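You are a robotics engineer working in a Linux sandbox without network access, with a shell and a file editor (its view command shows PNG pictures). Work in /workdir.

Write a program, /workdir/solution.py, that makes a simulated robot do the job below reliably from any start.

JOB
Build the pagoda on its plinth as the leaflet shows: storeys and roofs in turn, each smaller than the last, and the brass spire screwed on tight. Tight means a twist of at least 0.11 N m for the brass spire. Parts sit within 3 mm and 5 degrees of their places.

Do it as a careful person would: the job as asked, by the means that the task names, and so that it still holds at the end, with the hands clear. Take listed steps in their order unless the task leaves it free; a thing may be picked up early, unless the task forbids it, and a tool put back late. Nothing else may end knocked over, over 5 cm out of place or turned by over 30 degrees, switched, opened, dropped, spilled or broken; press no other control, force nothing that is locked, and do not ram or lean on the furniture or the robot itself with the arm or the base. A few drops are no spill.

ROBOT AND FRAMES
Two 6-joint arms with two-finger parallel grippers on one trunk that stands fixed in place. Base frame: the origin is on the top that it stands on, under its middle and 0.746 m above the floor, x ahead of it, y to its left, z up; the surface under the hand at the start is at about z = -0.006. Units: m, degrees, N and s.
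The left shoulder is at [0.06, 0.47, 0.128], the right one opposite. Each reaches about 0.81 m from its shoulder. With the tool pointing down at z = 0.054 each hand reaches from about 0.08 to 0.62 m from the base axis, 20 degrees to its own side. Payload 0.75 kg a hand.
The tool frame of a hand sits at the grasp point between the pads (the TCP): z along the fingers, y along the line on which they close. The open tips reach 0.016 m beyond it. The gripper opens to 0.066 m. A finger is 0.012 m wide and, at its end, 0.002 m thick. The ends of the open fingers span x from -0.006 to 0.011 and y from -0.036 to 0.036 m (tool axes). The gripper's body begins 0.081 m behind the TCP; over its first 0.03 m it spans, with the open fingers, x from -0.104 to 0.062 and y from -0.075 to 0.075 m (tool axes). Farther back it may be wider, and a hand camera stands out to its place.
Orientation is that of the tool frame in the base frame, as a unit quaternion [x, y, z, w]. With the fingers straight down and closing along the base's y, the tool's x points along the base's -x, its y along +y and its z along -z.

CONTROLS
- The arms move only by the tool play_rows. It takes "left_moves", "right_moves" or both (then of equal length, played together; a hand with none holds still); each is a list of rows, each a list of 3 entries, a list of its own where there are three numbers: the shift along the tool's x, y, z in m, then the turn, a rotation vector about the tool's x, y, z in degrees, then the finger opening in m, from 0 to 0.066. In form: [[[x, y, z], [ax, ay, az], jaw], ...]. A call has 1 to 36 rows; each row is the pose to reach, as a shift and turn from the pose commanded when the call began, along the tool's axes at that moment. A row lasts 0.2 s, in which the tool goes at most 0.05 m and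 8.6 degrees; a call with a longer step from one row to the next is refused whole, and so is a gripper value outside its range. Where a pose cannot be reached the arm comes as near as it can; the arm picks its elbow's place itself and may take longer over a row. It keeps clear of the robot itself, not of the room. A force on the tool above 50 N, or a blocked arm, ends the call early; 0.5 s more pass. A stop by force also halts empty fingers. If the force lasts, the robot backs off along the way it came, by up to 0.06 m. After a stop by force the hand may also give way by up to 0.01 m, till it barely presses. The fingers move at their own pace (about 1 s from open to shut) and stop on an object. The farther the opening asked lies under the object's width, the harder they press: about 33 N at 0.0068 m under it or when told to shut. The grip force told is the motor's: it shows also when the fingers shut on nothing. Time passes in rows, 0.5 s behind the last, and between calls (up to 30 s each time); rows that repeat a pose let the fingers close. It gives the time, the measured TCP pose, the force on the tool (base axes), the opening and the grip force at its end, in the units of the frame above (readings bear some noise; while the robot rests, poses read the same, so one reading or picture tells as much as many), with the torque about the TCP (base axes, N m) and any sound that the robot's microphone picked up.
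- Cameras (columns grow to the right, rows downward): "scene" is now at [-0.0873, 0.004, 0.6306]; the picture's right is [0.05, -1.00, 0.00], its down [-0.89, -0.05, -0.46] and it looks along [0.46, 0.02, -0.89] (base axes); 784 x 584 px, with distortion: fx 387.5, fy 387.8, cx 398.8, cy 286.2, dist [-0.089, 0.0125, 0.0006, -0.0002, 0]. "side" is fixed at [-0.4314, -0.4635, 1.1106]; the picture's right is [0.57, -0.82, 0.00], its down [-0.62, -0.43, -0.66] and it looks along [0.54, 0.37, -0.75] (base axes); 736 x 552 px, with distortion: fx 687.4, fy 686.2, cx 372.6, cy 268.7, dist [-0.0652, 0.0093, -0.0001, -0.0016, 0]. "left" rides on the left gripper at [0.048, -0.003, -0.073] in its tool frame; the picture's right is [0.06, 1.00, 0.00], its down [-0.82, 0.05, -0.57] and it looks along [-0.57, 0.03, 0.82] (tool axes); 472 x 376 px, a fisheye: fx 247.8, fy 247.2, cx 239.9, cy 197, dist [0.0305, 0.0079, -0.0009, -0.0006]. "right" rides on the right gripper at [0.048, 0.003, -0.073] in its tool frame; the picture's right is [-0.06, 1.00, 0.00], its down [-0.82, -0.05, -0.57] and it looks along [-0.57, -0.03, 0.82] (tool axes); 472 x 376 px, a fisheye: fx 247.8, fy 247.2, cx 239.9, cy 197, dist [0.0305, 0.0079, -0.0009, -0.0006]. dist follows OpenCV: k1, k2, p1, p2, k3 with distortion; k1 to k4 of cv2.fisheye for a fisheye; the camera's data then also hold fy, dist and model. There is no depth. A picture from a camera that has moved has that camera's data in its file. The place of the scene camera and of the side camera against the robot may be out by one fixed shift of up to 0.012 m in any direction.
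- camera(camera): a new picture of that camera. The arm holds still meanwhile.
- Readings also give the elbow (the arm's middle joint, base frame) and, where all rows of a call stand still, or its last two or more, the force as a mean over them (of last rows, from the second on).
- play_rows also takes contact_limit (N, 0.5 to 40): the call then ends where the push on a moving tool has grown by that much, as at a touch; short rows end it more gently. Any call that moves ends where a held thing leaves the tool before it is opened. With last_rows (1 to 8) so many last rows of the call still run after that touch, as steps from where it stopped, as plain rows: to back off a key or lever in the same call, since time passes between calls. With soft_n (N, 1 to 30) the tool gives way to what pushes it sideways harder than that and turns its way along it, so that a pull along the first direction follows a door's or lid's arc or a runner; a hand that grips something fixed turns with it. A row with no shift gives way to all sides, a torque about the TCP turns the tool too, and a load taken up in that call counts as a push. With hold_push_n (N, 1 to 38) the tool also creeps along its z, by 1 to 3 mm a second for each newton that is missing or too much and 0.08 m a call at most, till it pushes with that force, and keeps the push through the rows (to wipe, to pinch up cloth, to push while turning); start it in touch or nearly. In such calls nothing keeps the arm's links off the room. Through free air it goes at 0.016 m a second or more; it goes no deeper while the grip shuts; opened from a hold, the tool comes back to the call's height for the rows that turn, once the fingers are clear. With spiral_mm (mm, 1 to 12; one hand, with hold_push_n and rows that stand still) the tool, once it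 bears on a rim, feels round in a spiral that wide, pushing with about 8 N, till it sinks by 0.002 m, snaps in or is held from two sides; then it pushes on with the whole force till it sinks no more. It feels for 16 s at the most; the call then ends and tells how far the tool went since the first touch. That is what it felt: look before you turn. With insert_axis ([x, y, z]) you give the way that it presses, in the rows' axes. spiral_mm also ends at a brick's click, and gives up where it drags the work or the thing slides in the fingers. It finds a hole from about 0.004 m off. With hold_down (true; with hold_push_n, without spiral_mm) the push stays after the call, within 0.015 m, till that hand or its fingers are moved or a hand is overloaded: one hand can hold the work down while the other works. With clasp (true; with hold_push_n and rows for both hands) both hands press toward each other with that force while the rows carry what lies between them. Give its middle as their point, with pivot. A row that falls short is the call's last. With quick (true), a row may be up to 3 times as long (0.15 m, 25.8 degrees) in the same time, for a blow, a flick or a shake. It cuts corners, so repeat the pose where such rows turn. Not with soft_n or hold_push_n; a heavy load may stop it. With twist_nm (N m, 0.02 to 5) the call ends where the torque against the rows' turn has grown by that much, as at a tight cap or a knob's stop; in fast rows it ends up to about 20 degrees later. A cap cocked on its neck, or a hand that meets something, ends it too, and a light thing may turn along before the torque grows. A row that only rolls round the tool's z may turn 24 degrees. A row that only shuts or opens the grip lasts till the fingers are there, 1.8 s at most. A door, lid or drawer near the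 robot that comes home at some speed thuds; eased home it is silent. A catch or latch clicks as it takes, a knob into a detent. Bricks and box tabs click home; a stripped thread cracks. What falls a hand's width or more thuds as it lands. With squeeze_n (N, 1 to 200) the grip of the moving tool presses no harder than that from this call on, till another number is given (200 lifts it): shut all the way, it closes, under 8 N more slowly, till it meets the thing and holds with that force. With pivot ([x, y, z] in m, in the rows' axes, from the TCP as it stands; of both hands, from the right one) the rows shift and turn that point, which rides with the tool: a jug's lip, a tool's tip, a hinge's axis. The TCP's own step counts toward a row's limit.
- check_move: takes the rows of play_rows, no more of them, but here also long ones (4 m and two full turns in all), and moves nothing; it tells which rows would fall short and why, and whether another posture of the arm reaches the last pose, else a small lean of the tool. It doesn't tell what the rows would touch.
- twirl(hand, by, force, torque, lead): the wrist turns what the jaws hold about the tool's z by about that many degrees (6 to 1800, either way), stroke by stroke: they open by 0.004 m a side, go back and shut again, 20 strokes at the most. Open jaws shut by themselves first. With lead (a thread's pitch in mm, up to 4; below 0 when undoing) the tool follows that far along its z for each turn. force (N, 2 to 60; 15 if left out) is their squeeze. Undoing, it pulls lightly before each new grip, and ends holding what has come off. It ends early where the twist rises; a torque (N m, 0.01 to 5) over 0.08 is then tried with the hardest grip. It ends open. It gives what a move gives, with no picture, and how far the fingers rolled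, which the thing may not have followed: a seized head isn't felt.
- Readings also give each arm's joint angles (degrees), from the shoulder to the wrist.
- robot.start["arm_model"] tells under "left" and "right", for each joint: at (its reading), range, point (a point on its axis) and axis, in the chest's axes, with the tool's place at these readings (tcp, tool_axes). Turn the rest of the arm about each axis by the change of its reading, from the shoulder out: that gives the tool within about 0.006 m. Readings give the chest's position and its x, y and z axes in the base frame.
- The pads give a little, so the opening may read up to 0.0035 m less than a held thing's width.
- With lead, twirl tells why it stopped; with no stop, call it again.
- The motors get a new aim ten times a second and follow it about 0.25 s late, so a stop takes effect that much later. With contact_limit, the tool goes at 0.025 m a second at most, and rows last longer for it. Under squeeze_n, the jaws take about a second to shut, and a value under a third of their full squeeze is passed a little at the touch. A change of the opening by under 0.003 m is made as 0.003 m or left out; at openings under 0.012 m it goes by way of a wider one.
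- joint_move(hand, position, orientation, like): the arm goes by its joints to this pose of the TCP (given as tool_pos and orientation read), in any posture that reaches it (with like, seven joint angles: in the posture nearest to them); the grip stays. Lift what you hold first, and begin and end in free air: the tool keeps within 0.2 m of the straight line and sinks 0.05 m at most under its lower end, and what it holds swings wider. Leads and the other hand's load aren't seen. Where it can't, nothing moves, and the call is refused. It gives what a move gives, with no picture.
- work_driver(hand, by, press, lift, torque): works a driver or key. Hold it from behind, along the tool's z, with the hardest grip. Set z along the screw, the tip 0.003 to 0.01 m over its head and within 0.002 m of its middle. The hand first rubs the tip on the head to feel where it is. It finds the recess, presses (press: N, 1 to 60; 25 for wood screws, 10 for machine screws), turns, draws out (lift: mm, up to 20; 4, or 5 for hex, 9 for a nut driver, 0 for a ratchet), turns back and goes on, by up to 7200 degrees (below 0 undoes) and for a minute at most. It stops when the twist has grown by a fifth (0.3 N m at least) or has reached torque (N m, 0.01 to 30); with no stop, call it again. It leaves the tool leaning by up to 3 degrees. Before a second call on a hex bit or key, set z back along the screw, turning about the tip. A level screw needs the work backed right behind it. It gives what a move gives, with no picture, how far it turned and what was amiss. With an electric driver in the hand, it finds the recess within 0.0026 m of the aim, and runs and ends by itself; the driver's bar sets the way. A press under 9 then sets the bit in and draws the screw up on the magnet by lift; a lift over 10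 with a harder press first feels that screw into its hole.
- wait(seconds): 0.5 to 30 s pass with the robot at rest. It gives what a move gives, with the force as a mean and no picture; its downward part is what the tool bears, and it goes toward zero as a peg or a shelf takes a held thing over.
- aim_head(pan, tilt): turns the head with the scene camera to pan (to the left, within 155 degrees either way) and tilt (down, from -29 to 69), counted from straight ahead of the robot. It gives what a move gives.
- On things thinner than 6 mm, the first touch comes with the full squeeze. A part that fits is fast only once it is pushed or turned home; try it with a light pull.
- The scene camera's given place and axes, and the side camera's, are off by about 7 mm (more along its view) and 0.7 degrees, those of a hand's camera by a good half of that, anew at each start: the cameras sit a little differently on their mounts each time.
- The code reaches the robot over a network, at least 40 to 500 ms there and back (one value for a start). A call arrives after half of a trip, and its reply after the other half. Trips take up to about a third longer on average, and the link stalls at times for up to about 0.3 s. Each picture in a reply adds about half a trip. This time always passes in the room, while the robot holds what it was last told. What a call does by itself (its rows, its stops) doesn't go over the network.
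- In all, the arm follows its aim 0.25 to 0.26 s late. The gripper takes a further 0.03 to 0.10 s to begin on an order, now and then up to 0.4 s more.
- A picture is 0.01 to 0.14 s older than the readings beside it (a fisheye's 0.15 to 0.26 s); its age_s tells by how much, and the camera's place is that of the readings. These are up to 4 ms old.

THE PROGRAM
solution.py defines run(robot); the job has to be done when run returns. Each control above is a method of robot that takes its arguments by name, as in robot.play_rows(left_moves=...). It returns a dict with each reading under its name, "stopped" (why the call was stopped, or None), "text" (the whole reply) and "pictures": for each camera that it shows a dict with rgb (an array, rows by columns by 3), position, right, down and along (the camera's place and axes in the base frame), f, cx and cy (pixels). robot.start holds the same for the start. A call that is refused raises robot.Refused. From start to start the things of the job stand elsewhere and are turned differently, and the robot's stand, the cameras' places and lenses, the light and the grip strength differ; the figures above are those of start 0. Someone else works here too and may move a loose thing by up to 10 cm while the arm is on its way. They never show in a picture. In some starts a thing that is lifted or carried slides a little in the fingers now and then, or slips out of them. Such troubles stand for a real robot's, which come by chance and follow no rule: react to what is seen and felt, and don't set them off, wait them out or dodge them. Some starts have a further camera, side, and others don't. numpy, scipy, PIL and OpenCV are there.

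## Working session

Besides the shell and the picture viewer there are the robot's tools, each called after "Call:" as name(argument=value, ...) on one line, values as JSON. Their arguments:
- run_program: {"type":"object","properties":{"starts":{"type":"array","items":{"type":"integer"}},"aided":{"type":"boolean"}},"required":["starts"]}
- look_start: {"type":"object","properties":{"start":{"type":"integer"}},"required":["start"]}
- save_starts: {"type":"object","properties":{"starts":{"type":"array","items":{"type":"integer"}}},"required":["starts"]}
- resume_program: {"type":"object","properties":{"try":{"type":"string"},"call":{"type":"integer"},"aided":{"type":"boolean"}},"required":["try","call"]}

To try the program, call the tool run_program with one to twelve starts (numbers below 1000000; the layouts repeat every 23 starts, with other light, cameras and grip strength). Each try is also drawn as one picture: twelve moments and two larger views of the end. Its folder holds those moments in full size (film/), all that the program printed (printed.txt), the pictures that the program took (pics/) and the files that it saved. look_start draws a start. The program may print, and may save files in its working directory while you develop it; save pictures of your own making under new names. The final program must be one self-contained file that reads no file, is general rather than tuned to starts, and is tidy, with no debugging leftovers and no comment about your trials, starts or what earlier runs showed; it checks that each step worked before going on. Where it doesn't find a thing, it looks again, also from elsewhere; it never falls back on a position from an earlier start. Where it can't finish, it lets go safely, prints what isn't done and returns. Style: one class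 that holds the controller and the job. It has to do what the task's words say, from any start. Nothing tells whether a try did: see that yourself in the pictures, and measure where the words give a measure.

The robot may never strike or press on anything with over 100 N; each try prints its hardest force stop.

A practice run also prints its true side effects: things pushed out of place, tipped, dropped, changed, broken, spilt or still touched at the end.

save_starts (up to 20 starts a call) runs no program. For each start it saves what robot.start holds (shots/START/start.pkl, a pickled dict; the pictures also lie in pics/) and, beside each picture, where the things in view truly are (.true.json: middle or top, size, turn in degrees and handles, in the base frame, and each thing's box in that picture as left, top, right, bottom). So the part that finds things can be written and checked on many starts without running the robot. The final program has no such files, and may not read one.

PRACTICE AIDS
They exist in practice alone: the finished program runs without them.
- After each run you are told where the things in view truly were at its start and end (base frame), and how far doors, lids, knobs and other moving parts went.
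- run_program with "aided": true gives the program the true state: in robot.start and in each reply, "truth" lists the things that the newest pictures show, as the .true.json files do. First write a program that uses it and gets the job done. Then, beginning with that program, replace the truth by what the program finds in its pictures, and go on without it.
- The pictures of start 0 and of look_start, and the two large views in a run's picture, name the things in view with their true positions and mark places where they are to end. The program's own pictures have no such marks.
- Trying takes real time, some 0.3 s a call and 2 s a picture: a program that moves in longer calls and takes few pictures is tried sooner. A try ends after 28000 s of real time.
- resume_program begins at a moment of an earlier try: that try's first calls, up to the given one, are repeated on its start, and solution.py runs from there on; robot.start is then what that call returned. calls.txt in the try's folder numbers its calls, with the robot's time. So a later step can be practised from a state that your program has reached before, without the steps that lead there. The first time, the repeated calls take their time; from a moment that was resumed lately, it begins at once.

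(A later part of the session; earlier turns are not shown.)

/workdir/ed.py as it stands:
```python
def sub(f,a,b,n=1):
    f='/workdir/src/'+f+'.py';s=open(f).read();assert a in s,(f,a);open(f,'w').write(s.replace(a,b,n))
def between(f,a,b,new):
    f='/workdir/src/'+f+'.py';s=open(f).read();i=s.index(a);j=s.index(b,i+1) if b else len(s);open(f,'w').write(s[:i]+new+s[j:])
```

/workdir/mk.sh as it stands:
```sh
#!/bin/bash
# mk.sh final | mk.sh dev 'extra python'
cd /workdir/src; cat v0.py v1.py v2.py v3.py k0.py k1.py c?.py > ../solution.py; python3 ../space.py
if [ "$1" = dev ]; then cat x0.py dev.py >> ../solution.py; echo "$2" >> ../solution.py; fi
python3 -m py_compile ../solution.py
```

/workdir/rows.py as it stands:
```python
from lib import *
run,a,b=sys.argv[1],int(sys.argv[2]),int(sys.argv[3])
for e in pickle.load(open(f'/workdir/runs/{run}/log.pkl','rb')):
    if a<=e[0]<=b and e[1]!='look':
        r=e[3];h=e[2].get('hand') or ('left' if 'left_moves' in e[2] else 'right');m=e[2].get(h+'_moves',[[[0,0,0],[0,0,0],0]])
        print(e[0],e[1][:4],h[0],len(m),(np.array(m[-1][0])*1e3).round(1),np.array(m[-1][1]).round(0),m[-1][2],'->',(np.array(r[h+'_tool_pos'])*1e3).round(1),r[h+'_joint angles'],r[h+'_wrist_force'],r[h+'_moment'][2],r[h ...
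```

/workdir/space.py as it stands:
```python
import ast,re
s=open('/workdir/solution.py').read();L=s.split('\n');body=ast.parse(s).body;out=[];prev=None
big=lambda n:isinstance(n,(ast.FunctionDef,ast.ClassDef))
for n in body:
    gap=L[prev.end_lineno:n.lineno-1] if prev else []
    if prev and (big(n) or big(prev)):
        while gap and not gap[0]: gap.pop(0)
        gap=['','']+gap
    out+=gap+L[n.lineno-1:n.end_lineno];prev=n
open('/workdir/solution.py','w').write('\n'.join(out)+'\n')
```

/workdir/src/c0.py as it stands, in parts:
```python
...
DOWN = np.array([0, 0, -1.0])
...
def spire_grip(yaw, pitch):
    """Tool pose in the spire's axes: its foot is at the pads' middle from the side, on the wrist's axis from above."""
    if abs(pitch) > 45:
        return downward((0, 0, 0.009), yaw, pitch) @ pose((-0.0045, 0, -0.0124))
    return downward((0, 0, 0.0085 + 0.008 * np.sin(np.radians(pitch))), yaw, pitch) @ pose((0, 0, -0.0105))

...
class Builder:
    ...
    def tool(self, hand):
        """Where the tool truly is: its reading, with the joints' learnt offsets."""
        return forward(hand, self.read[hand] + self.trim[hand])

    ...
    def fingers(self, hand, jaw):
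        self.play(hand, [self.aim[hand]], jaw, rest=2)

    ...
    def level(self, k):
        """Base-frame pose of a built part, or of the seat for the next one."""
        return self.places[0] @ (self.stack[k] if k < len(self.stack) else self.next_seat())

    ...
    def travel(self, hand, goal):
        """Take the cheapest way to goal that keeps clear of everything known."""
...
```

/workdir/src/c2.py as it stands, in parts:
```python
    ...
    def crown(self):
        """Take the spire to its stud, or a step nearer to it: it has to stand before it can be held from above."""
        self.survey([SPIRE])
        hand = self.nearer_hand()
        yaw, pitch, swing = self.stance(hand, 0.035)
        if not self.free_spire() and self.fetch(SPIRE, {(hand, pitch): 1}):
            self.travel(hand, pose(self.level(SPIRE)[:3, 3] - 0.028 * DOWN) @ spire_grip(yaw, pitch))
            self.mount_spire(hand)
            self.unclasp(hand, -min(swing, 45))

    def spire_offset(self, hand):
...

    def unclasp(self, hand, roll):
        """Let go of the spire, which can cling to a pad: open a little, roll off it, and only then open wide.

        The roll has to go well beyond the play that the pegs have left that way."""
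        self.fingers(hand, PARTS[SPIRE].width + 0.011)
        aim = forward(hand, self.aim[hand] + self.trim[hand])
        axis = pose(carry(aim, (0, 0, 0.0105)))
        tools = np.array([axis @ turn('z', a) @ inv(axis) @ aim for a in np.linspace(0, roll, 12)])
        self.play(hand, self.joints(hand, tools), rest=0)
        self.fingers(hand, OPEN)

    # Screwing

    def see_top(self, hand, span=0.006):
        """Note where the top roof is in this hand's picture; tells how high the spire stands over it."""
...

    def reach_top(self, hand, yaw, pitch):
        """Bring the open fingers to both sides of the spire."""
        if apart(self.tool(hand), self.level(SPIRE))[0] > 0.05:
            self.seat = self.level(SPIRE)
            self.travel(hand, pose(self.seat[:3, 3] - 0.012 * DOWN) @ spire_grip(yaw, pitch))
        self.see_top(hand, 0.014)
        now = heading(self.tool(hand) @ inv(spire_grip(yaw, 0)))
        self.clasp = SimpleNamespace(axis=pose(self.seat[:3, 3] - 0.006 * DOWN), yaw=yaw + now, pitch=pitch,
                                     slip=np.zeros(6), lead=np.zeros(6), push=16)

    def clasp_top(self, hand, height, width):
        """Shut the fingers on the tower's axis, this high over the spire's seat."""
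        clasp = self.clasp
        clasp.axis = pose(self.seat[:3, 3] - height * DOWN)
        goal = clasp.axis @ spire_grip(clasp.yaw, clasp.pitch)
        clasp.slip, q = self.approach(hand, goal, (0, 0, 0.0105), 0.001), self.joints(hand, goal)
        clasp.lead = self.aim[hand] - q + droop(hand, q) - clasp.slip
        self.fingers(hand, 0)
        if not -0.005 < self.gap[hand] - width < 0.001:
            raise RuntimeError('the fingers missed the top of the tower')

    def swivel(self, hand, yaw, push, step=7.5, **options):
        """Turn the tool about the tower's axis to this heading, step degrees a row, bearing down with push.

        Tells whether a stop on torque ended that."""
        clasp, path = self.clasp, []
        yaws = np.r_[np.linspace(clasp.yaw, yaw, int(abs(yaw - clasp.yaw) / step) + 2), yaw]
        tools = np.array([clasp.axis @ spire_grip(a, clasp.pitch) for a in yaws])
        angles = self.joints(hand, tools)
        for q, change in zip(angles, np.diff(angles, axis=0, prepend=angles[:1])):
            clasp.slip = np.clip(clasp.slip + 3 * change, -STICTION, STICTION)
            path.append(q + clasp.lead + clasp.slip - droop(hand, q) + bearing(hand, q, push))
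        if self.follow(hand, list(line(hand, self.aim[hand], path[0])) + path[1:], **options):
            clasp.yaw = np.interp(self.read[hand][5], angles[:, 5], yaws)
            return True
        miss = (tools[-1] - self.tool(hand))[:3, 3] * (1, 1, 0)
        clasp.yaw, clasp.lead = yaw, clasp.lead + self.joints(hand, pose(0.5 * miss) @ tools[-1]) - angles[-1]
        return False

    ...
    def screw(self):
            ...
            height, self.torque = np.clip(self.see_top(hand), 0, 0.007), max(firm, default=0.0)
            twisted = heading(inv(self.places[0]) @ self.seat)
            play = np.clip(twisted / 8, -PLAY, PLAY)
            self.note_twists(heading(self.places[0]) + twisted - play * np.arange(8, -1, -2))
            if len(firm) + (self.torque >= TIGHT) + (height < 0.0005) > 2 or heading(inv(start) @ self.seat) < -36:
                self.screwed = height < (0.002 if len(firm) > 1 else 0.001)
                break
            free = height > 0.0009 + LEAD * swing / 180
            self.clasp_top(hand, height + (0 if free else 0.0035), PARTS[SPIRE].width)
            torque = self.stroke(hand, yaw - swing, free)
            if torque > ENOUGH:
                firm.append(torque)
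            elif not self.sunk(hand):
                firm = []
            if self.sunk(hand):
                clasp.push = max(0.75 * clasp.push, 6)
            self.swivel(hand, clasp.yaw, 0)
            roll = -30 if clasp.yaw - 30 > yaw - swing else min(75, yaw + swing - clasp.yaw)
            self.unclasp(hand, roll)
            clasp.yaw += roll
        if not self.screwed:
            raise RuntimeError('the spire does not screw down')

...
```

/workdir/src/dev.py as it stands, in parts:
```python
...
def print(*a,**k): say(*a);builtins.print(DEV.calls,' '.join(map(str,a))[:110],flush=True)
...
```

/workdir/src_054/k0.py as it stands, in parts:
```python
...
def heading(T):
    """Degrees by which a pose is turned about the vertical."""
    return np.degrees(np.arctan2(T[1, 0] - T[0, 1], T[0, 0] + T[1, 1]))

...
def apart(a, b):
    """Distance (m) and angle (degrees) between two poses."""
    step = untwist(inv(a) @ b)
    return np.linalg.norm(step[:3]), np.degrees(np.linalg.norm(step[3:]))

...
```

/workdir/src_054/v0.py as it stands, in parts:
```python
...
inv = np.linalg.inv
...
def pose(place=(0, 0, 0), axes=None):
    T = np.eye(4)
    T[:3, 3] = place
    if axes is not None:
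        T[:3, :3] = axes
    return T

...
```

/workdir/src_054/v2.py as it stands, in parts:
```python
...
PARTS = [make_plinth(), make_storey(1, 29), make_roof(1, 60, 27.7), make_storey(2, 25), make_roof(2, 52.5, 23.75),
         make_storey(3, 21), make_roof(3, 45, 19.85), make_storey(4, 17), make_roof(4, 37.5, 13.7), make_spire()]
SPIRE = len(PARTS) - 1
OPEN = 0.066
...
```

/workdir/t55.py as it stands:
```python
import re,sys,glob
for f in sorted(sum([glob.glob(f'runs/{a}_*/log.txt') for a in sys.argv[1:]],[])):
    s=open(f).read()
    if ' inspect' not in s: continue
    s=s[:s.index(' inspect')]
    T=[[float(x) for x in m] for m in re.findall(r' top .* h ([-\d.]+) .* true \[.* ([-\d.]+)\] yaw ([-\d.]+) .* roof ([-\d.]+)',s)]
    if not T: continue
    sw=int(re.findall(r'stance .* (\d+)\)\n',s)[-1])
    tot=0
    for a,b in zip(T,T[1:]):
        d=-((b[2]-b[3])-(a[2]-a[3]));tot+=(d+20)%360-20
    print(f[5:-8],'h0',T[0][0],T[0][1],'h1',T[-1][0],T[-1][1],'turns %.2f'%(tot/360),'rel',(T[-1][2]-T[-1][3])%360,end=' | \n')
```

```bash
cd /workdir && cat > t60.py <<'EOF'
import re,sys,glob
for f in sorted(sum([glob.glob(f'runs/{a}*/log.txt') for a in sys.argv[1:]],[])):
    s=open(f).read()
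    if ' inspect' in s: s=s[:s.index(' inspect')]
    T=[[float(x) for x in m] for m in re.findall(r' top .* h ([-\d.]+) .* true \[.* ([-\d.]+)\] yaw ([-\d.]+) .* roof ([-\d.]+) .* plinth ([-\d.]+)',s)]
    if not T: continue
    print(f[5:-8],re.findall(r'stance .* (\d+, \d+)\)\n',s)[-1],' '.join('%d/%d'%((-((b[2]-b[3])-(a[2]-a[3]))+20)%360-20,(b[3]-b[4]+45)%90-45) for a,b in zip(T,T[1:])))
EOF
python3 t60.py 058 052_start26[789] 052_start27[045]; python3 rows.py 058_start291 573 583 | cut -c1-175
```

```text
052_start267 20, 70 0/0 137/-3 138/-4 138/-6 139/-7 138/-5 136/-5 137/-3 137/-4 136/-5 133/-5 138/-4 132/-5 136/-5 130/-6 81/-6 145/-4 29/-21 -1/-16 1/-20 0/-21 0/-20 0/-20 0/-21 0/-22
052_start268 25, 60 0/-1 116/-2 116/-1 114/2 91/3 112/0 115/-1 114/-2 113/-1 116/2 115/7 111/1 113/1 113/-1 113/4 114/1 114/-3 115/2 114/0 113/0 17/-11
052_start269 0, 150 0/1 285/-14 297/-12 295/-16 296/-18 301/-19 298/-21 290/-22 98/-21
052_start270 20, 70 0/0 134/-4 136/-7 138/-9 138/-11 137/-12 136/-13 136/-15 135/-17 136/-17 135/-18 136/-18 136/-16 134/-18 134/-20 137/-20 88/-17 34/-17 0/-16
052_start274 25, 50 0/1 98/0 98/-1 97/-1 95/-1 97/-2 97/-3 99/-4 96/-5 94/-3 93/-5 96/-6 96/-7 97/-8 97/-8 97/-4 96/-4 94/-5 94/-6 94/-5 28/-6 94/-6 62/-6 59/-7 48/-9 44/-14 0/-16 1/-10
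052_start275 30, 70 0/1 135/-3 136/-5 137/-7 138/-5 135/-3 136/-4 136/-6 135/-4 135/-1 134/2 134/4 136/4 136/10 132/9 134/5 128/-3 3/-12
058_start282 0, 150 0/0 289/-10 294/-14 297/-17 298/-18 298/-19 298/-21 297/-23 89/-20
058_start284 0, 150 0/0 290/-4 294/-10 296/-13 294/-15 297/-18 299/-19 295/-22 95/-20
058_start285 0, 150 0/2 282/1 292/-8 290/-5 306/-12 300/-13 296/-14 301/-15 94/-21
058_start286 10, 80 0/0 168/0 157/-2 158/-1 159/0 157/1 158/-1 156/-1 160/0 153/2 105/1 161/0 147/-2 168/-1 141/-2 12/-20
058_start287 0, 150 0/1 290/-8 290/-4 298/-6 287/-11 306/-5 295/-9 294/-14 101/-23
058_start290 15, 70 0/0 138/0 137/-2 138/1 136/3 138/4 135/5 135/6 137/7 137/7 132/6 136/6 135/5 136/11 135/6 135/7 121/0 -1/-23 1/-21
058_start291 30, 70 0/1 138/0 137/4 136/1 138/0 137/4 138/7 138/8 137/9 136/8 137/12 135/24 134/15 134/24 131/23 132/18 122/13 0/13 0/13 1/-19
058_start293 20, 70 0/0 136/-1 136/-3 136/-3 137/-4 135/-6 135/-8 134/-12 137/-7 135/-4 136/4 134/7 128/7 129/6 133/7 133/5 133/1 13/-23
058_start294 10, 80 0/-2 155/-6 154/-10 156/-7 156/-11 157/-12 158/-8 156/-10 158/-8 155/-6 155/19 158/19 153/12 153/8 136/-13 -1/-20
058_start296 10, 80 0/-2 155/-5 160/-9 155/-12 159/-13 156/-13 160/-11 155/-11 159/-10 154/-7 159/-1 152/2 149/-5 156/-1 124/-5 7/-19
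058_start297 25, 50 0/0 98/0 97/1 97/1 98/0 101/2 101/3 96/2 91/2 91/4 91/5 92/7 91/7 92/8 90/9 90/10 87/7 91/7 89/12 96/19 95/14 84/12 88/10 89/8 24/-12 0/-19
058_start298 30, 70 0/0 138/-1 139/3 139/7 134/10 134/7 137/9 136/9 137/8 137/6 136/8 137/8 137/13 137/12 135/4 135/4 112/-3 1/-22
573 play l 7 [-0.6  1.4 -0.6] [ 6.  0. 12.] 0.0 -> [304.2   9.5 285.8] [52.0, 27.7, 0.0, 44.1, 27.2, 95.7, -58.8] [-1.4, 3.7, 14.3] 0.06 0.022 
574 play l 7 [-0.4  1.1 -0.5] [ 6.  0. 12.] 0.0 -> [304.5   9.3 285.8] [51.3, 36.8, 0.0, 28.2, 30.8, 108.0, -67.9] [-2.9, 4.0, 14.5] 0.05 0.022 
575 play l 3 [-14.   -4.2 -19.2] [-3. -2.  2.] 0.0 -> [305.2   8.9 286.5] [51.3, 37.2, 0.0, 27.3, 30.7, 108.2, -67.9] [-0.7, 0.9, 1.2] -0.08 0.022 
576 play l 3 [0. 0. 0.] [-0. -0.  0.] 0.034 -> [305.5   8.2 285.6] [51.3, 36.8, 0.0, 28.1, 30.7, 107.7, -67.9] [-4.4, 5.0, -3.4] -0.03 0.0342 
577 play l 12 [-3.3 -4.1  2.3] [-38.   1. -66.] 0.034 -> [299.8   5.9 278.6] [64.5, 14.9, 0.0, 65.1, -5.0, 72.6, 9.0] [0.6, -2.8, 1.6] -0.02 0.0346 
578 play l 3 [-0.  0.  0.] [ 0. -0. -0.] 0.066 -> [299.8   6.2 279.9] [64.5, 14.8, 0.0, 65.0, -5.1, 72.6, 9.0] [2.0, -3.6, 1.6] -0.01 0.0655 
579 play l 6 [-2.8 -9.7 -5.4] [-30.  -3. -58.] 0.066 -> [290.8   2.4 290.4] [74.7, 35.6, 0.0, 29.6, -31.4, 106.7, 73.2] [0.3, 3.8, -2.0] -0.03 0.0655 
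581 play l 6 [-4.9  6.1  1.7] [-1.  1. -0.] 0.066 -> [292.8   3.7 283.2] [74.2, 35.9, 0.0, 30.3, -30.5, 106.8, 73.0] [2.5, -8.5, 2.8] 0.01 0.0655 
582 play l 6 [-2.8  0.4 -1. ] [ 0. -0. -0.] 0.066 -> [294.6   5.1 286. ] [74.0, 36.1, 0.0, 29.4, -30.6, 107.4, 72.8] [2.4, -8.6, 3.4] 0.02 0.0655 
583 play l 3 [0. 0. 0.] [ 0. -0.  0.] 0.0 -> [293.7   7.2 288.6] [74.0, 35.3, 0.0, 30.3, -30.5, 107.2, 73.4] [-1.8, 4.7, -0.2] 0.01 0.022 
```

```bash
cd /workdir && cp -r src src_058 && cat > /tmp/e.py <<'EOF'
import sys;sys.path.insert(0,'/workdir')
from ed import *
between('c2','    def unclasp(','    # Screwing','')
sub('c2','''            self.unclasp(hand, -min(swing, 45))
''','''            self.note_clasp(hand, yaw, pitch)
            self.unclasp(hand, yaw - min(swing, 45))
''')
between('c2','    def reach_top(','    def clasp_top(','''    def note_clasp(self, hand, yaw, pitch):
        """Begin to count the tool's turns about the tower's axis, from about this heading."""
        now = heading(self.tool(hand) @ inv(spire_grip(yaw, 0)))
        self.clasp = SimpleNamespace(axis=pose(self.seat[:3, 3] - 0.006 * DOWN), yaw=yaw + now, pitch=pitch,
                                     slip=np.zeros(6), lead=np.zeros(6), push=16)

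    def reach_top(self, hand, yaw, pitch):
        """Bring the open fingers to both sides of the spire."""
        if apart(self.tool(hand), self.level(SPIRE))[0] > 0.05:
            self.seat = self.level(SPIRE)
            self.travel(hand, pose(self.seat[:3, 3] - 0.012 * DOWN) @ spire_grip(yaw, pitch))
        self.see_top(hand, 0.014)
        self.note_clasp(hand, yaw, pitch)

''')
sub('c2','''    def swivel(''','''    def unclasp(self, hand, yaw):
        """Let go of the spire, which can cling to a pad: open a little, roll off it, and only then open wide.

        The roll, to the heading yaw, has to go well beyond the play that the pegs have left that way."""
        self.fingers(hand, PARTS[SPIRE].width + 0.012)
        self.swivel(hand, yaw, -3)
        self.fingers(hand, OPEN)

    def swivel(''')
sub('c2','''            roll = -30 if clasp.yaw - 30 > yaw - swing else min(75, yaw + swing - clasp.yaw)
            self.unclasp(hand, roll)
            clasp.yaw += roll
''','''            self.unclasp(hand, clasp.yaw - 30 if clasp.yaw - 30 > yaw - swing else min(clasp.yaw + 75, yaw + swing))
''')
sub('c2','''            self.clasp_top(hand, height + (0 if free else 0.0035), PARTS[SPIRE].width)
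''','''            creep = 0 if free else 0.0035 * (1 - pitch / 60)
            self.clasp_top(hand, height + creep, PARTS[SPIRE].width)
''')
EOF
python3 /tmp/e.py; ./mk.sh dev 'VERBOSE=False'; awk 'length>120' src/c?.py
```

```text
(no output)
```

Call:
run_program(starts=[288,289,292,295,299,300,309,313,314,316,320,321], aided=true)

```text
start 288: the program ran to its end; ended at 1088 s after 634 calls; force stops 0; side effects: none; picture: runs/059_start288/film.png
truly, at the start (base frame, m): pagoda plinth middle [0.205, -0.015, 0.014], turned -65.0 degrees; largest pagoda storey middle [0.066, -0.284, 0.013], turned -125.0 degrees; largest pagoda roof middle [0.432, 0.299, 0.012], turned -70.0 degrees; second largest pagoda storey middle [0.231, 0.195, 0.013], turned 64.0 degrees; second largest pagoda roof middle [0.246, -0.484, 0.012], turned -77.0 degrees; second smallest pagoda storey middle [0.37, -0.278, 0.013], turned 164.0 degrees; second smallest pagoda roof middle [0.35, 0.131, 0.012], turned 154.0 degrees; smallest pagoda storey middle [0.177, 0.276, 0.013], turned 164.0 degrees; smallest pagoda roof middle [0.118, -0.161, 0.012], turned -25.0 degrees; brass spire middle [0.34, -0.188, 0.001], turned 125.0 degrees; pagoda leaflet middle [0.665, -0.01, 0.126], turned -99.0 degrees
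truly, at the end (base frame, m): pagoda plinth middle [0.205, -0.015, 0.014], turned -68.0 degrees; largest pagoda storey middle [0.205, -0.015, 0.044], turned -69.0 degrees; largest pagoda roof middle [0.205, -0.015, 0.073], turned -159.0 degrees; second largest pagoda storey middle [0.205, -0.014, 0.102], turned 21.0 degrees; second largest pagoda roof middle [0.204, -0.014, 0.131], turned 22.0 degrees; second smallest pagoda storey middle [0.204, -0.014, 0.16], turned 22.0 degrees; second smallest pagoda roof middle [0.204, -0.014, 0.189], turned 111.0 degrees; smallest pagoda storey middle [0.203, -0.015, 0.218], turned 111.0 degrees; smallest pagoda roof middle [0.204, -0.014, 0.246], turned 112.0 degrees; brass spire middle [0.204, -0.014, 0.284], turned 65.0 degrees; notebook middle [0.529, -0.689, 0.0], turned -107.0 degrees
145 Trouble: the roof 2 has been moved
202 Trouble: the right arm stopped short: stopped in row 6 (right hand): the held thing left the tool; the command
366 Trouble: the right arm stopped short: stopped in row 5 (right hand): the held thing left the tool; the command
634 The pagoda is built; the twist on the spire read 0.38 N m.

start 289: the program ran to its end; ended at 1130 s after 598 calls; force stops 0; side effects: none; picture: runs/059_start289/film.png
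truly, at the start (base frame, m): pagoda plinth middle [0.202, 0.022, 0.015], turned 22.0 degrees; largest pagoda storey middle [0.38, -0.189, 0.015], turned -156.0 degrees; largest pagoda roof middle [0.436, 0.046, 0.014], turned 91.0 degrees; second largest pagoda storey middle [0.372, 0.289, 0.015], turned -69.0 degrees; second largest pagoda roof middle [0.255, -0.302, 0.014], turned -175.0 degrees; second smallest pagoda storey middle [0.117, -0.213, 0.015], turned -173.0 degrees; second smallest pagoda roof middle [0.418, 0.472, 0.014], turned 76.0 degrees; smallest pagoda storey middle [0.342, 0.142, 0.015], turned 25.0 degrees; smallest pagoda roof middle [0.007, -0.165, 0.013], turned 78.0 degrees; brass spire middle [0.106, -0.303, 0.003], turned 17.0 degrees; pagoda leaflet middle [0.638, -0.007, 0.128], turned -98.0 degrees
truly, at the end (base frame, m): pagoda plinth middle [0.202, 0.022, 0.015], turned 22.0 degrees; largest pagoda storey middle [0.202, 0.022, 0.046], turned -71.0 degrees; largest pagoda roof middle [0.203, 0.022, 0.075], turned 111.0 degrees; second largest pagoda storey middle [0.203, 0.022, 0.104], turned -69.0 degrees; second largest pagoda roof middle [0.203, 0.022, 0.133], turned -67.0 degrees; second smallest pagoda storey middle [0.203, 0.022, 0.162], turned -157.0 degrees; second smallest pagoda roof middle [0.202, 0.022, 0.191], turned 23.0 degrees; smallest pagoda storey middle [0.203, 0.022, 0.22], turned 114.0 degrees; smallest pagoda roof middle [0.203, 0.021, 0.248], turned 24.0 degrees; brass spire middle [0.203, 0.021, 0.286], turned -94.0 degrees; notebook middle [0.475, -0.623, 0.001], turned -111.0 degrees
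389 Trouble: the spire needs another grip
598 The pagoda is built; the twist on the spire read 0.33 N m.

start 292: the program ran to its end; ended at 1199 s after 647 calls; force stops 0; side effects: none; picture: runs/059_start292/film.png
truly, at the start (base frame, m): pagoda plinth middle [0.192, -0.07, 0.014], turned 96.0 degrees; largest pagoda storey middle [0.166, -0.216, 0.013], turned 131.0 degrees; largest pagoda roof middle [0.296, 0.311, 0.012], turned -178.0 degrees; second largest pagoda storey middle [0.04, 0.123, 0.013], turned -28.0 degrees; second largest pagoda roof middle [0.395, -0.106, 0.012], turned 76.0 degrees; second smallest pagoda storey middle [0.414, -0.44, 0.013], turned -94.0 degrees; second smallest pagoda roof middle [0.364, 0.063, 0.012], turned 109.0 degrees; smallest pagoda storey middle [0.263, -0.181, 0.013], turned 45.0 degrees; smallest pagoda roof middle [0.389, -0.333, 0.012], turned 41.0 degrees; brass spire middle [0.526, -0.101, 0.001], turned 59.0 degrees; pagoda leaflet middle [0.689, -0.099, 0.126], turned -77.0 degrees
truly, at the end (base frame, m): pagoda plinth middle [0.192, -0.07, 0.014], turned 96.0 degrees; largest pagoda storey middle [0.192, -0.07, 0.044], turned 3.0 degrees; largest pagoda roof middle [0.192, -0.07, 0.073], turned 95.0 degrees; second largest pagoda storey middle [0.192, -0.07, 0.102], turned 5.0 degrees; second largest pagoda roof middle [0.192, -0.07, 0.131], turned 6.0 degrees; second smallest pagoda storey middle [0.192, -0.07, 0.16], turned -85.0 degrees; second smallest pagoda roof middle [0.192, -0.07, 0.189], turned 97.0 degrees; smallest pagoda storey middle [0.192, -0.07, 0.218], turned 7.0 degrees; smallest pagoda roof middle [0.192, -0.07, 0.247], turned 96.0 degrees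; brass spire middle [0.192, -0.07, 0.284], turned -122.0 degrees; pen pot middle [0.596, 0.605, 0.042], turned -78.0 degrees
28 Trouble: the right arm stopped short: stopped in row 6 (right hand): the held thing left the tool; the command
35 Trouble: the storey 1 rests another way
87 Trouble: the left arm stopped short: stopped in row 5 (left hand): the held thing left the tool; the commanded
195 Trouble: the right arm stopped short: stopped in row 4 (right hand): the held thing left the tool; the command
647 The pagoda is built; the twist on the spire read 0.27 N m.

start 295: the program ran to its end; ended at 1031 s after 572 calls; force stops 0; side effects: none; picture: runs/059_start295/film.png
truly, at the start (base frame, m): pagoda plinth middle [0.252, 0.069, 0.02], turned -107.0 degrees; largest pagoda storey middle [0.096, -0.142, 0.02], turned 45.0 degrees; largest pagoda roof middle [0.34, 0.413, 0.019], turned 1.0 degrees; second largest pagoda storey middle [0.084, 0.167, 0.02], turned -167.0 degrees; second largest pagoda roof middle [0.387, -0.128, 0.019], turned -153.0 degrees; second smallest pagoda storey middle [0.587, -0.198, 0.02], turned -118.0 degrees; second smallest pagoda roof middle [0.406, 0.26, 0.019], turned 71.0 degrees; smallest pagoda storey middle [0.383, 0.054, 0.02], turned 153.0 degrees; smallest pagoda roof middle [0.277, -0.281, 0.018], turned 116.0 degrees; brass spire middle [0.38, -0.278, 0.008], turned 135.0 degrees; pagoda leaflet middle [0.644, 0.143, 0.132], turned -83.0 degrees
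truly, at the end (base frame, m): pagoda plinth middle [0.252, 0.069, 0.02], turned -107.0 degrees; largest pagoda storey middle [0.252, 0.069, 0.051], turned 72.0 degrees; largest pagoda roof middle [0.252, 0.07, 0.08], turned -108.0 degrees; second largest pagoda storey middle [0.252, 0.07, 0.109], turned 163.0 degrees; second largest pagoda roof middle [0.252, 0.07, 0.138], turned -107.0 degrees; second smallest pagoda storey middle [0.252, 0.07, 0.167], turned -107.0 degrees; second smallest pagoda roof middle [0.252, 0.07, 0.196], turned -16.0 degrees; smallest pagoda storey middle [0.252, 0.07, 0.225], turned -16.0 degrees; smallest pagoda roof middle [0.252, 0.07, 0.253], turned 74.0 degrees; brass spire middle [0.252, 0.07, 0.29], turned -130.0 degrees
572 The pagoda is built; the twist on the spire read 0.28 N m.

start 299: the program ran to its end; ended at 1118 s after 568 calls; force stops 0; side effects: none; picture: runs/059_start299/film.png
truly, at the start (base frame, m): pagoda plinth middle [0.163, -0.02, 0.014], turned 166.0 degrees; largest pagoda storey middle [0.059, -0.274, 0.014], turned 168.0 degrees; largest pagoda roof middle [0.477, 0.429, 0.013], turned 164.0 degrees; second largest pagoda storey middle [0.312, 0.31, 0.014], turned 17.0 degrees; second largest pagoda roof middle [0.349, -0.035, 0.013], turned 53.0 degrees; second smallest pagoda storey middle [0.214, -0.262, 0.014], turned 155.0 degrees; second smallest pagoda roof middle [0.227, 0.208, 0.013], turned 72.0 degrees; smallest pagoda storey middle [0.543, 0.29, 0.014], turned 79.0 degrees; smallest pagoda roof middle [0.371, -0.3, 0.012], turned 157.0 degrees; brass spire middle [0.446, -0.126, 0.002], turned -88.0 degrees; pagoda leaflet middle [0.631, -0.016, 0.126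], turned -106.0 degrees
truly, at the end (base frame, m): pagoda plinth middle [0.163, -0.02, 0.014], turned 166.0 degrees; largest pagoda storey middle [0.163, -0.02, 0.045], turned 165.0 degrees; largest pagoda roof middle [0.163, -0.02, 0.074], turned 77.0 degrees; second largest pagoda storey middle [0.162, -0.021, 0.103], turned -13.0 degrees; second largest pagoda roof middle [0.162, -0.021, 0.132], turned -13.0 degrees; second smallest pagoda storey middle [0.162, -0.021, 0.161], turned 168.0 degrees; second smallest pagoda roof middle [0.162, -0.02, 0.19], turned -12.0 degrees; smallest pagoda storey middle [0.162, -0.021, 0.219], turned -12.0 degrees; smallest pagoda roof middle [0.162, -0.021, 0.247], turned 168.0 degrees; brass spire middle [0.162, -0.021, 0.284], turned -165.0 degrees; notebook middle [0.521, -0.6, 0.0], turned -107.0 degrees
568 The pagoda is built; the twist on the spire read 0.29 N m.

start 300: the program ran to its end; ended at 1421 s after 700 calls; force stops 0; side effects: none; picture: runs/059_start300/film.png
truly, at the start (base frame, m): pagoda plinth middle [0.228, -0.285, 0.02], turned -70.0 degrees; largest pagoda storey middle [0.445, -0.05, 0.02], turned -166.0 degrees; largest pagoda roof middle [0.207, 0.282, 0.019], turned 10.0 degrees; second largest pagoda storey middle [0.243, 0.123, 0.02], turned -128.0 degrees; second largest pagoda roof middle [0.37, -0.253, 0.019], turned -72.0 degrees; second smallest pagoda storey middle [0.426, -0.355, 0.02], turned -97.0 degrees; second smallest pagoda roof middle [0.293, -0.01, 0.019], turned -155.0 degrees; smallest pagoda storey middle [0.252, -0.164, 0.02], turned 149.0 degrees; smallest pagoda roof middle [0.628, -0.426, 0.018], turned 7.0 degrees; brass spire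 middle [0.191, -0.067, 0.008], turned -89.0 degrees; pen pot middle [0.545, 0.598, 0.049], turned -75.0 degrees
truly, at the end (base frame, m): pagoda plinth middle [0.233, -0.281, 0.02], turned -74.0 degrees; largest pagoda storey middle [0.233, -0.28, 0.051], turned -163.0 degrees; largest pagoda roof middle [0.233, -0.28, 0.08], turned 15.0 degrees; second largest pagoda storey middle [0.233, -0.28, 0.109], turned -164.0 degrees; second largest pagoda roof middle [0.233, -0.28, 0.138], turned -73.0 degrees; second smallest pagoda storey middle [0.233, -0.28, 0.167], turned -163.0 degrees; second smallest pagoda roof middle [0.233, -0.28, 0.196], turned -164.0 degrees; smallest pagoda storey middle [0.233, -0.28, 0.225], turned -164.0 degrees; smallest pagoda roof middle [0.233, -0.281, 0.253], turned 17.0 degrees; brass spire middle [0.233, -0.281, 0.29], turned 98.0 degrees; pen pot middle [0.545, 0.598, 0.049], turned -75.0 degrees
253 Trouble: the right arm stopped short: stopped in row 5 (right hand): the held thing left the tool; the command
470 Trouble: the right arm stopped short: stopped in row 7 (right hand): the held thing left the tool; the command
700 The pagoda is built; the twist on the spire read 0.32 N m.

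start 309: the program ran to its end; ended at 1201 s after 657 calls; force stops 0; side effects: none; picture: runs/059_start309/film.png
truly, at the start (base frame, m): pagoda plinth middle [0.22, -0.012, 0.014], turned 2.0 degrees; largest pagoda storey middle [0.32, -0.474, 0.014], turned -112.0 degrees; largest pagoda roof middle [0.455, 0.303, 0.013], turned 121.0 degrees; second largest pagoda storey middle [0.427, 0.05, 0.014], turned -28.0 degrees; second largest pagoda roof middle [0.493, -0.114, 0.013], turned 119.0 degrees; second smallest pagoda storey middle [0.497, -0.402, 0.014], turned -90.0 degrees; second smallest pagoda roof middle [0.138, 0.266, 0.013], turned -120.0 degrees; smallest pagoda storey middle [0.247, -0.188, 0.014], turned 103.0 degrees; smallest pagoda roof middle [0.34, -0.309, 0.012], turned 4.0 degrees; brass spire middle [0.192, -0.288, 0.002], turned 162.0 degrees; pagoda leaflet middle [0.692, 0.037, 0.126], turned -81.0 degrees
truly, at the end (base frame, m): pagoda plinth middle [0.22, -0.008, 0.014], turned -2.0 degrees; largest pagoda storey middle [0.22, -0.008, 0.045], turned -3.0 degrees; largest pagoda roof middle [0.219, -0.008, 0.074], turned 89.0 degrees; second largest pagoda storey middle [0.219, -0.009, 0.103], turned -92.0 degrees; second largest pagoda roof middle [0.219, -0.009, 0.132], turned 178.0 degrees; second smallest pagoda storey middle [0.218, -0.009, 0.16], turned -3.0 degrees; second smallest pagoda roof middle [0.218, -0.009, 0.189], turned 177.0 degrees; smallest pagoda storey middle [0.218, -0.009, 0.218], turned 88.0 degrees; smallest pagoda roof middle [0.219, -0.009, 0.247], turned -2.0 degrees; brass spire middle [0.219, -0.009, 0.284], turned -132.0 degrees
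657 The pagoda is built; the twist on the spire read 0.28 N m.

start 313: the program ran to its end; ended at 1190 s after 653 calls; force stops 0; side effects: none; picture: runs/059_start313/film.png
truly, at the start (base frame, m): pagoda plinth middle [0.252, -0.008, 0.02], turned 94.0 degrees; largest pagoda storey middle [0.148, -0.252, 0.02], turned -54.0 degrees; largest pagoda roof middle [0.41, 0.347, 0.019], turned 83.0 degrees; second largest pagoda storey middle [0.173, 0.346, 0.02], turned 84.0 degrees; second largest pagoda roof middle [0.485, -0.06, 0.019], turned -154.0 degrees; second smallest pagoda storey middle [0.272, -0.22, 0.02], turned 117.0 degrees; second smallest pagoda roof middle [0.481, 0.181, 0.019], turned 173.0 degrees; smallest pagoda storey middle [0.329, 0.22, 0.02], turned -25.0 degrees; smallest pagoda roof middle [0.493, -0.416, 0.018], turned 103.0 degrees; brass spire middle [0.357, -0.264, 0.008], turned 119.0 degrees; pagoda leaflet middle [0.722, 0.074, 0.132], turned -85.0 degrees
truly, at the end (base frame, m): pagoda plinth middle [0.252, -0.008, 0.02], turned 94.0 degrees; largest pagoda storey middle [0.252, -0.008, 0.051], turned 1.0 degrees; largest pagoda roof middle [0.251, -0.009, 0.08], turned 1.0 degrees; second largest pagoda storey middle [0.251, -0.009, 0.108], turned -178.0 degrees; second largest pagoda roof middle [0.251, -0.009, 0.137], turned -87.0 degrees; second smallest pagoda storey middle [0.251, -0.01, 0.166], turned -176.0 degrees; second smallest pagoda roof middle [0.251, -0.01, 0.195], turned 93.0 degrees; smallest pagoda storey middle [0.251, -0.009, 0.224], turned 3.0 degrees; smallest pagoda roof middle [0.251, -0.009, 0.253], turned -177.0 degrees; brass spire middle [0.251, -0.009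, 0.29], turned -171.0 degrees
93 Trouble: the left arm stopped short: out of reach
216 Trouble: the left arm stopped short: stopped in row 5 (left hand): the held thing left the tool; the commanded
653 The pagoda is built; the twist on the spire read 0.29 N m.

start 314: the program ran to its end; ended at 1214 s after 681 calls; force stops 0; side effects: none; picture: runs/059_start314/film.png
truly, at the start (base frame, m): pagoda plinth middle [0.299, 0.005, 0.02], turned -21.0 degrees; largest pagoda storey middle [0.222, -0.209, 0.02], turned -54.0 degrees; largest pagoda roof middle [0.41, 0.347, 0.019], turned -49.0 degrees; second largest pagoda storey middle [0.108, 0.305, 0.02], turned 57.0 degrees; second largest pagoda roof middle [0.366, -0.196, 0.019], turned 127.0 degrees; second smallest pagoda storey middle [0.106, -0.091, 0.02], turned 21.0 degrees; second smallest pagoda roof middle [0.384, 0.154, 0.019], turned -11.0 degrees; smallest pagoda storey middle [0.12, 0.021, 0.02], turned 14.0 degrees; smallest pagoda roof middle [0.123, -0.308, 0.018], turned -115.0 degrees; brass spire middle [-0.048, -0.215, 0.008], turned -143.0 degrees; pagoda leaflet middle [0.625, -0.095, 0.133], turned -92.0 degrees
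truly, at the end (base frame, m): pagoda plinth middle [0.299, 0.005, 0.02], turned -23.0 degrees; largest pagoda storey middle [0.299, 0.005, 0.051], turned -23.0 degrees; largest pagoda roof middle [0.299, 0.006, 0.08], turned -25.0 degrees; second largest pagoda storey middle [0.299, 0.006, 0.109], turned 155.0 degrees; second largest pagoda roof middle [0.299, 0.007, 0.138], turned 155.0 degrees; second smallest pagoda storey middle [0.299, 0.007, 0.167], turned -25.0 degrees; second smallest pagoda roof middle [0.299, 0.007, 0.196], turned 66.0 degrees; smallest pagoda storey middle [0.299, 0.007, 0.225], turned 158.0 degrees; smallest pagoda roof middle [0.299, 0.007, 0.253], turned -23.0 degrees; brass spire middle [0.299, 0.007, 0.291], turned -105.0 degrees; notebook middle [0.542, -0.649, 0.006], turned -103.0 degrees
681 The pagoda is built; the twist on the spire read 0.35 N m.

start 316: the program ran to its end; ended at 1162 s after 662 calls; force stops 0; side effects: none; picture: runs/059_start316/film.png
truly, at the start (base frame, m): pagoda plinth middle [0.341, -0.059, 0.018], turned -6.0 degrees; largest pagoda storey middle [0.027, -0.184, 0.017], turned 7.0 degrees; largest pagoda roof middle [0.327, 0.463, 0.016], turned 6.0 degrees; second largest pagoda storey middle [0.212, 0.24, 0.017], turned 25.0 degrees; second largest pagoda roof middle [0.25, -0.239, 0.016], turned -98.0 degrees; second smallest pagoda storey middle [0.069, -0.303, 0.017], turned 148.0 degrees; second smallest pagoda roof middle [0.305, 0.105, 0.016], turned -75.0 degrees; smallest pagoda storey middle [0.162, 0.014, 0.017], turned -124.0 degrees; smallest pagoda roof middle [0.219, -0.385, 0.016], turned 165.0 degrees; brass spire middle [0.13, -0.091, 0.005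], turned 90.0 degrees; pagoda leaflet middle [0.583, -0.033, 0.13], turned -76.0 degrees
truly, at the end (base frame, m): pagoda plinth middle [0.341, -0.059, 0.018], turned -6.0 degrees; largest pagoda storey middle [0.341, -0.059, 0.048], turned -7.0 degrees; largest pagoda roof middle [0.341, -0.059, 0.077], turned -7.0 degrees; second largest pagoda storey middle [0.341, -0.059, 0.106], turned -96.0 degrees; second largest pagoda roof middle [0.34, -0.059, 0.135], turned -96.0 degrees; second smallest pagoda storey middle [0.34, -0.059, 0.164], turned 173.0 degrees; second smallest pagoda roof middle [0.341, -0.059, 0.193], turned -7.0 degrees; smallest pagoda storey middle [0.341, -0.059, 0.222], turned -97.0 degrees; smallest pagoda roof middle [0.341, -0.059, 0.251], turned 84.0 degrees; brass spire middle [0.341, -0.059, 0.288], turned -8.0 degrees; notebook middle [0.606, -0.583, 0.004], turned -97.0 degrees
662 The pagoda is built; the twist on the spire read 0.31 N m.

start 320: the program ran to its end; ended at 1303 s after 757 calls; force stops 0; side effects: none; picture: runs/059_start320/film.png
truly, at the start (base frame, m): pagoda plinth middle [0.424, -0.065, 0.013], turned -172.0 degrees; largest pagoda storey middle [0.172, -0.307, 0.012], turned -50.0 degrees; largest pagoda roof middle [0.422, 0.371, 0.011], turned 168.0 degrees; second largest pagoda storey middle [0.174, 0.244, 0.012], turned -113.0 degrees; second largest pagoda roof middle [0.397, 0.158, 0.011], turned -101.0 degrees; second smallest pagoda storey middle [0.271, 0.015, 0.012], turned -153.0 degrees; second smallest pagoda roof middle [0.252, 0.437, 0.011], turned 36.0 degrees; smallest pagoda storey middle [0.268, 0.084, 0.012], turned -88.0 degrees; smallest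 pagoda roof middle [0.393, -0.246, 0.011], turned -70.0 degrees; brass spire middle [0.608, -0.154, 0.0], turned 117.0 degrees; pagoda leaflet middle [0.7, 0.126, 0.125], turned -90.0 degrees
truly, at the end (base frame, m): pagoda plinth middle [0.425, -0.066, 0.013], turned -172.0 degrees; largest pagoda storey middle [0.424, -0.066, 0.043], turned -82.0 degrees; largest pagoda roof middle [0.424, -0.066, 0.072], turned -173.0 degrees; second largest pagoda storey middle [0.424, -0.066, 0.101], turned -174.0 degrees; second largest pagoda roof middle [0.423, -0.066, 0.13], turned -84.0 degrees; second smallest pagoda storey middle [0.423, -0.065, 0.159], turned -84.0 degrees; second smallest pagoda roof middle [0.423, -0.065, 0.188], turned 8.0 degrees; smallest pagoda storey middle [0.423, -0.065, 0.217], turned -171.0 degrees; smallest pagoda roof middle [0.423, -0.065, 0.245], turned -172.0 degrees; brass spire middle [0.423, -0.065, 0.283], turned 155.0 degrees
293 Trouble: the storey 4 has been moved
383 Trouble: the spire needs another grip
757 The pagoda is built; the twist on the spire read 0.27 N m.

start 321: the program ran to its end; ended at 1355 s after 722 calls; force stops 0; side effects: none; picture: runs/059_start321/film.png
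truly, at the start (base frame, m): pagoda plinth middle [0.4, -0.074, 0.016], turned 143.0 degrees; largest pagoda storey middle [0.525, 0.07, 0.015], turned 89.0 degrees; largest pagoda roof middle [0.334, 0.473, 0.014], turned -119.0 degrees; second largest pagoda storey middle [0.198, 0.307, 0.015], turned -107.0 degrees; second largest pagoda roof middle [0.197, -0.268, 0.014], turned 126.0 degrees; second smallest pagoda storey middle [0.403, -0.324, 0.015], turned -31.0 degrees; second smallest pagoda roof middle [0.324, 0.21, 0.014], turned 4.0 degrees; smallest pagoda storey middle [0.435, 0.093, 0.015], turned 89.0 degrees; smallest pagoda roof middle [0.54, -0.24, 0.014], turned 131.0 degrees; brass spire middle [0.291, 0.075, 0.003], turned 136.0 degrees; pagoda leaflet middle [0.681, 0.166, 0.128], turned -80.0 degrees
truly, at the end (base frame, m): pagoda plinth middle [0.4, -0.073, 0.016], turned 142.0 degrees; largest pagoda storey middle [0.4, -0.073, 0.046], turned 52.0 degrees; largest pagoda roof middle [0.401, -0.073, 0.075], turned 142.0 degrees; second largest pagoda storey middle [0.401, -0.073, 0.104], turned 142.0 degrees; second largest pagoda roof middle [0.401, -0.073, 0.133], turned 143.0 degrees; second smallest pagoda storey middle [0.401, -0.073, 0.162], turned -37.0 degrees; second smallest pagoda roof middle [0.401, -0.072, 0.191], turned 53.0 degrees; smallest pagoda storey middle [0.4, -0.072, 0.22], turned 53.0 degrees; smallest pagoda roof middle [0.4, -0.072, 0.249], turned 143.0 degrees; brass spire middle [0.4, -0.072, 0.286], turned -116.0 degrees
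722 The pagoda is built; the twist on the spire read 0.27 N m.
```

```bash
cd /workdir; python3 t59.py 059 zzz; python3 t55.py 059 | cut -c1-60; python3 t60.py 059_start3[012]; awk '$1>=80 && $1<=100' runs/059_start313/log.txt | cut -c1-170; python3 rows.py 059_start313 88 95 | cut -c1-260
```

```text
059.288 4:17 7:16 10:18 13:14 20:21 23:25 26:38 (P-3)
059.289 10:22 12:33 (P0)
059.292 10:17 13:17 16:18 19:23 22:24 25:27 (P0)
059.295 3:12 17:14 31:04 44:28 (P0)
059.299 5:09 19:20 22:24 25:22 28:29 (P0)
059.300 10:18 13:20 15:19 19:19 22:25 24:32 (P-4)
059.309 5:12 19:26 21:27 (P-3) | 13:08 27:25 29:23 32:23 35:26 38:28 (P-18)
059.313 8:22 10:23 14:29 (P0)
059.314 12:21 15:26 18:25 21:26 24:18 27:17 30:09 37:02 44:22 47:25 (P-2) | 14:35 (P0)
059.316 8:20 11:24 14:31 (P0)
059.320 -244:17 (P0) | -173:-5!27 (P0)
059.321 8:07 22:09 33:20!27 (P-1)
059_start288 h0 6.0 6.0 h1 -0.2 0.0 turns 6.00 rel 313.0 | 
059_start289 h0 6.5 6.0 h1 -0.0 0.0 turns 6.00 rel 242.0 | 
059_start292 h0 5.6 6.0 h1 0.0 0.0 turns 6.00 rel 142.0 | 
059_start295 h0 5.7 5.0 h1 -0.2 -1.0 turns 6.00 rel 157.0 | 
059_start299 h0 6.1 5.0 h1 -1.3 -1.0 turns 6.00 rel 27.0 | 
059_start300 h0 5.9 5.0 h1 -0.2 -1.0 turns 6.00 rel 81.0 | 
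059_start309 h0 5.9 6.0 h1 0.6 0.0 turns 6.00 rel 230.0 | 
059_start313 h0 6.2 6.0 h1 0.2 0.0 turns 6.00 rel 6.0 | 
059_start314 h0 6.3 6.0 h1 -0.1 0.0 turns 6.00 rel 278.0 | 
059_start316 h0 6.2 6.0 h1 -0.1 0.0 turns 6.00 rel 268.0 | 
059_start320 h0 5.6 6.0 h1 0.3 0.0 turns 5.52 rel 327.0 | 
059_start321 h0 6.1 6.0 h1 0.1 0.0 turns 6.00 rel 101.0 | 
059_start300 0, 150 0/0 290/-10 297/-12 297/-14 297/-16 298/-17 298/-19 296/-22 87/-22
059_start309 10, 80 0/2 157/-2 154/-2 158/-4 152/-6 158/-8 154/-11 159/-12 153/-11 157/-14 154/-16 158/-18 153/-19 159/-21 134/-21 0/-23
059_start313 20, 70 0/0 137/-3 138/-5 139/-6 139/-7 139/-8 138/-10 140/-10 138/-12 139/-13 138/-14 140/-15 139/-16 140/-16 139/-18 141/-18 76/-11
059_start314 25, 60 0/1 126/-1 118/-2 113/-4 125/-6 119/-7 115/-8 124/-8 118/-10 115/-9 123/-10 120/-10 115/-10 122/-10 119/-10 118/-11 129/-12 119/-13 107/-16 16/-21 0/-16
059_start316 15, 70 0/0 137/-3 138/-4 137/-7 137/-9 138/-10 138/-11 138/-12 138/-13 138/-14 138/-15 138/-16 139/-17 139/-17 139/-17 139/-18 89/-18
059_start320 25, 50 0/1 98/-1 99/-1 100/-1 99/-1 100/-1 99/-1 100/-1 99/-1 100/-1 100/-1 99/-1 100/-1 99/-1 99/-2 99/-2 100/-1 99/-1 99/-1 100/-2 98/-3 2/-4
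059_start321 30, 70 0/2 138/0 138/-2 140/-2 139/-3 139/-4 137/-5 140/-5 140/-5 139/-6 139/-7 139/-8 140/-9 141/-8 138/-9 137/-10 76/-6
82  placed true [0. 0. 0. 0.] tilt 0
85 survey [0, 3, 4, 5, 6, 7, 8, 9] [252.  -9.  -5.] [0.252, -0.008, 0.02] 94.0
85 pick left 3 270 0 0.48 [-48. -20. 154.  -0.  47.  48.] at [ 0.17  0.35 -0.01] [0. 0. 1.] t 131.7
87  locate left 3 moved 1.1 0.72 trim [ 0.4  0.1  0.6 -0.5 -0.7 -2.2]
89  locate left 3 moved 0.6 0.75 trim 
93 Trouble: the left arm stopped short: out of reach
95 survey [0, 3, 4, 5, 6, 7, 8, 9] [252.  -9.  -5.] [0.252, -0.008, 0.02] 94.0
95 pick left 3 270 -20 0.48 [-62.  -7. 145.  13.  60.  26.] at [ 0.17  0.35 -0.01] [0. 0. 1.] t 148.8
97  locate left 3 moved 1.5 0.88 trim [ 0.4  0.1  0.6 -0.4 -0.8 -2.2]
99  locate left 3 moved 0.5 0.88 trim 
88 play l 6 [ 1.4 -2.4 38.2] [ 1.  1. -1.] 0.066 -> [174.5 340.5  50.2] [48.9, -24.3, 0.0, 150.2, -0.4, 54.3, -49.6] [1.2, 0.0, 0.9] -0.04 0.0654 
90 play l 3 [0. 0. 0.] [-0.  0.  0.] 0.066 -> [174.5 340.5  50.2] [48.9, -24.3, 0.0, 150.2, -0.4, 54.3, -49.6] [0.4, 0.5, 1.4] -0.01 0.0654 
91 play l 5 [-0.9  0.7 15.2] [-0. -0.  0.] 0.066 -> [175.3 339.5  35.3] [49.0, -21.3, 0.0, 151.6, -0.5, 49.9, -49.5] [0.1, 0.4, 0.5] -0.06 0.0654 
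92 play l 5 [ 1.1 -1.4  6.2] [1. 1. 0.] 0.066 -> [174.5 340.2  32.9] [49.0, -21.1, 0.0, 152.1, -0.5, 49.4, -49.4] [1.0, 0.0, 2.3] 0.0 0.0654  ('left hand out of reach, approached as far as the arm can', "row 3 (row 3: the arm would meet the robot's body; short
93 join l 1 [0. 0. 0.] [0 0 0] 0 -> [170.8 345.   46.8] [48.9, -24.1, 0.0, 150.9, -0.5, 54.8, -49.4] [0.5, -0.3, -2.7] 0.03 0.0654 
94 play l 14 [ 149.   102.5 -234.1] [ -1.  -1. -96.] 0.066 -> [295.9 470.2 281.9] [0.4, -22.3, 0.0, 102.0, -0.5, 100.5, -2.7] [-1.9, -0.9, -2.8] -0.07 0.0654 
```

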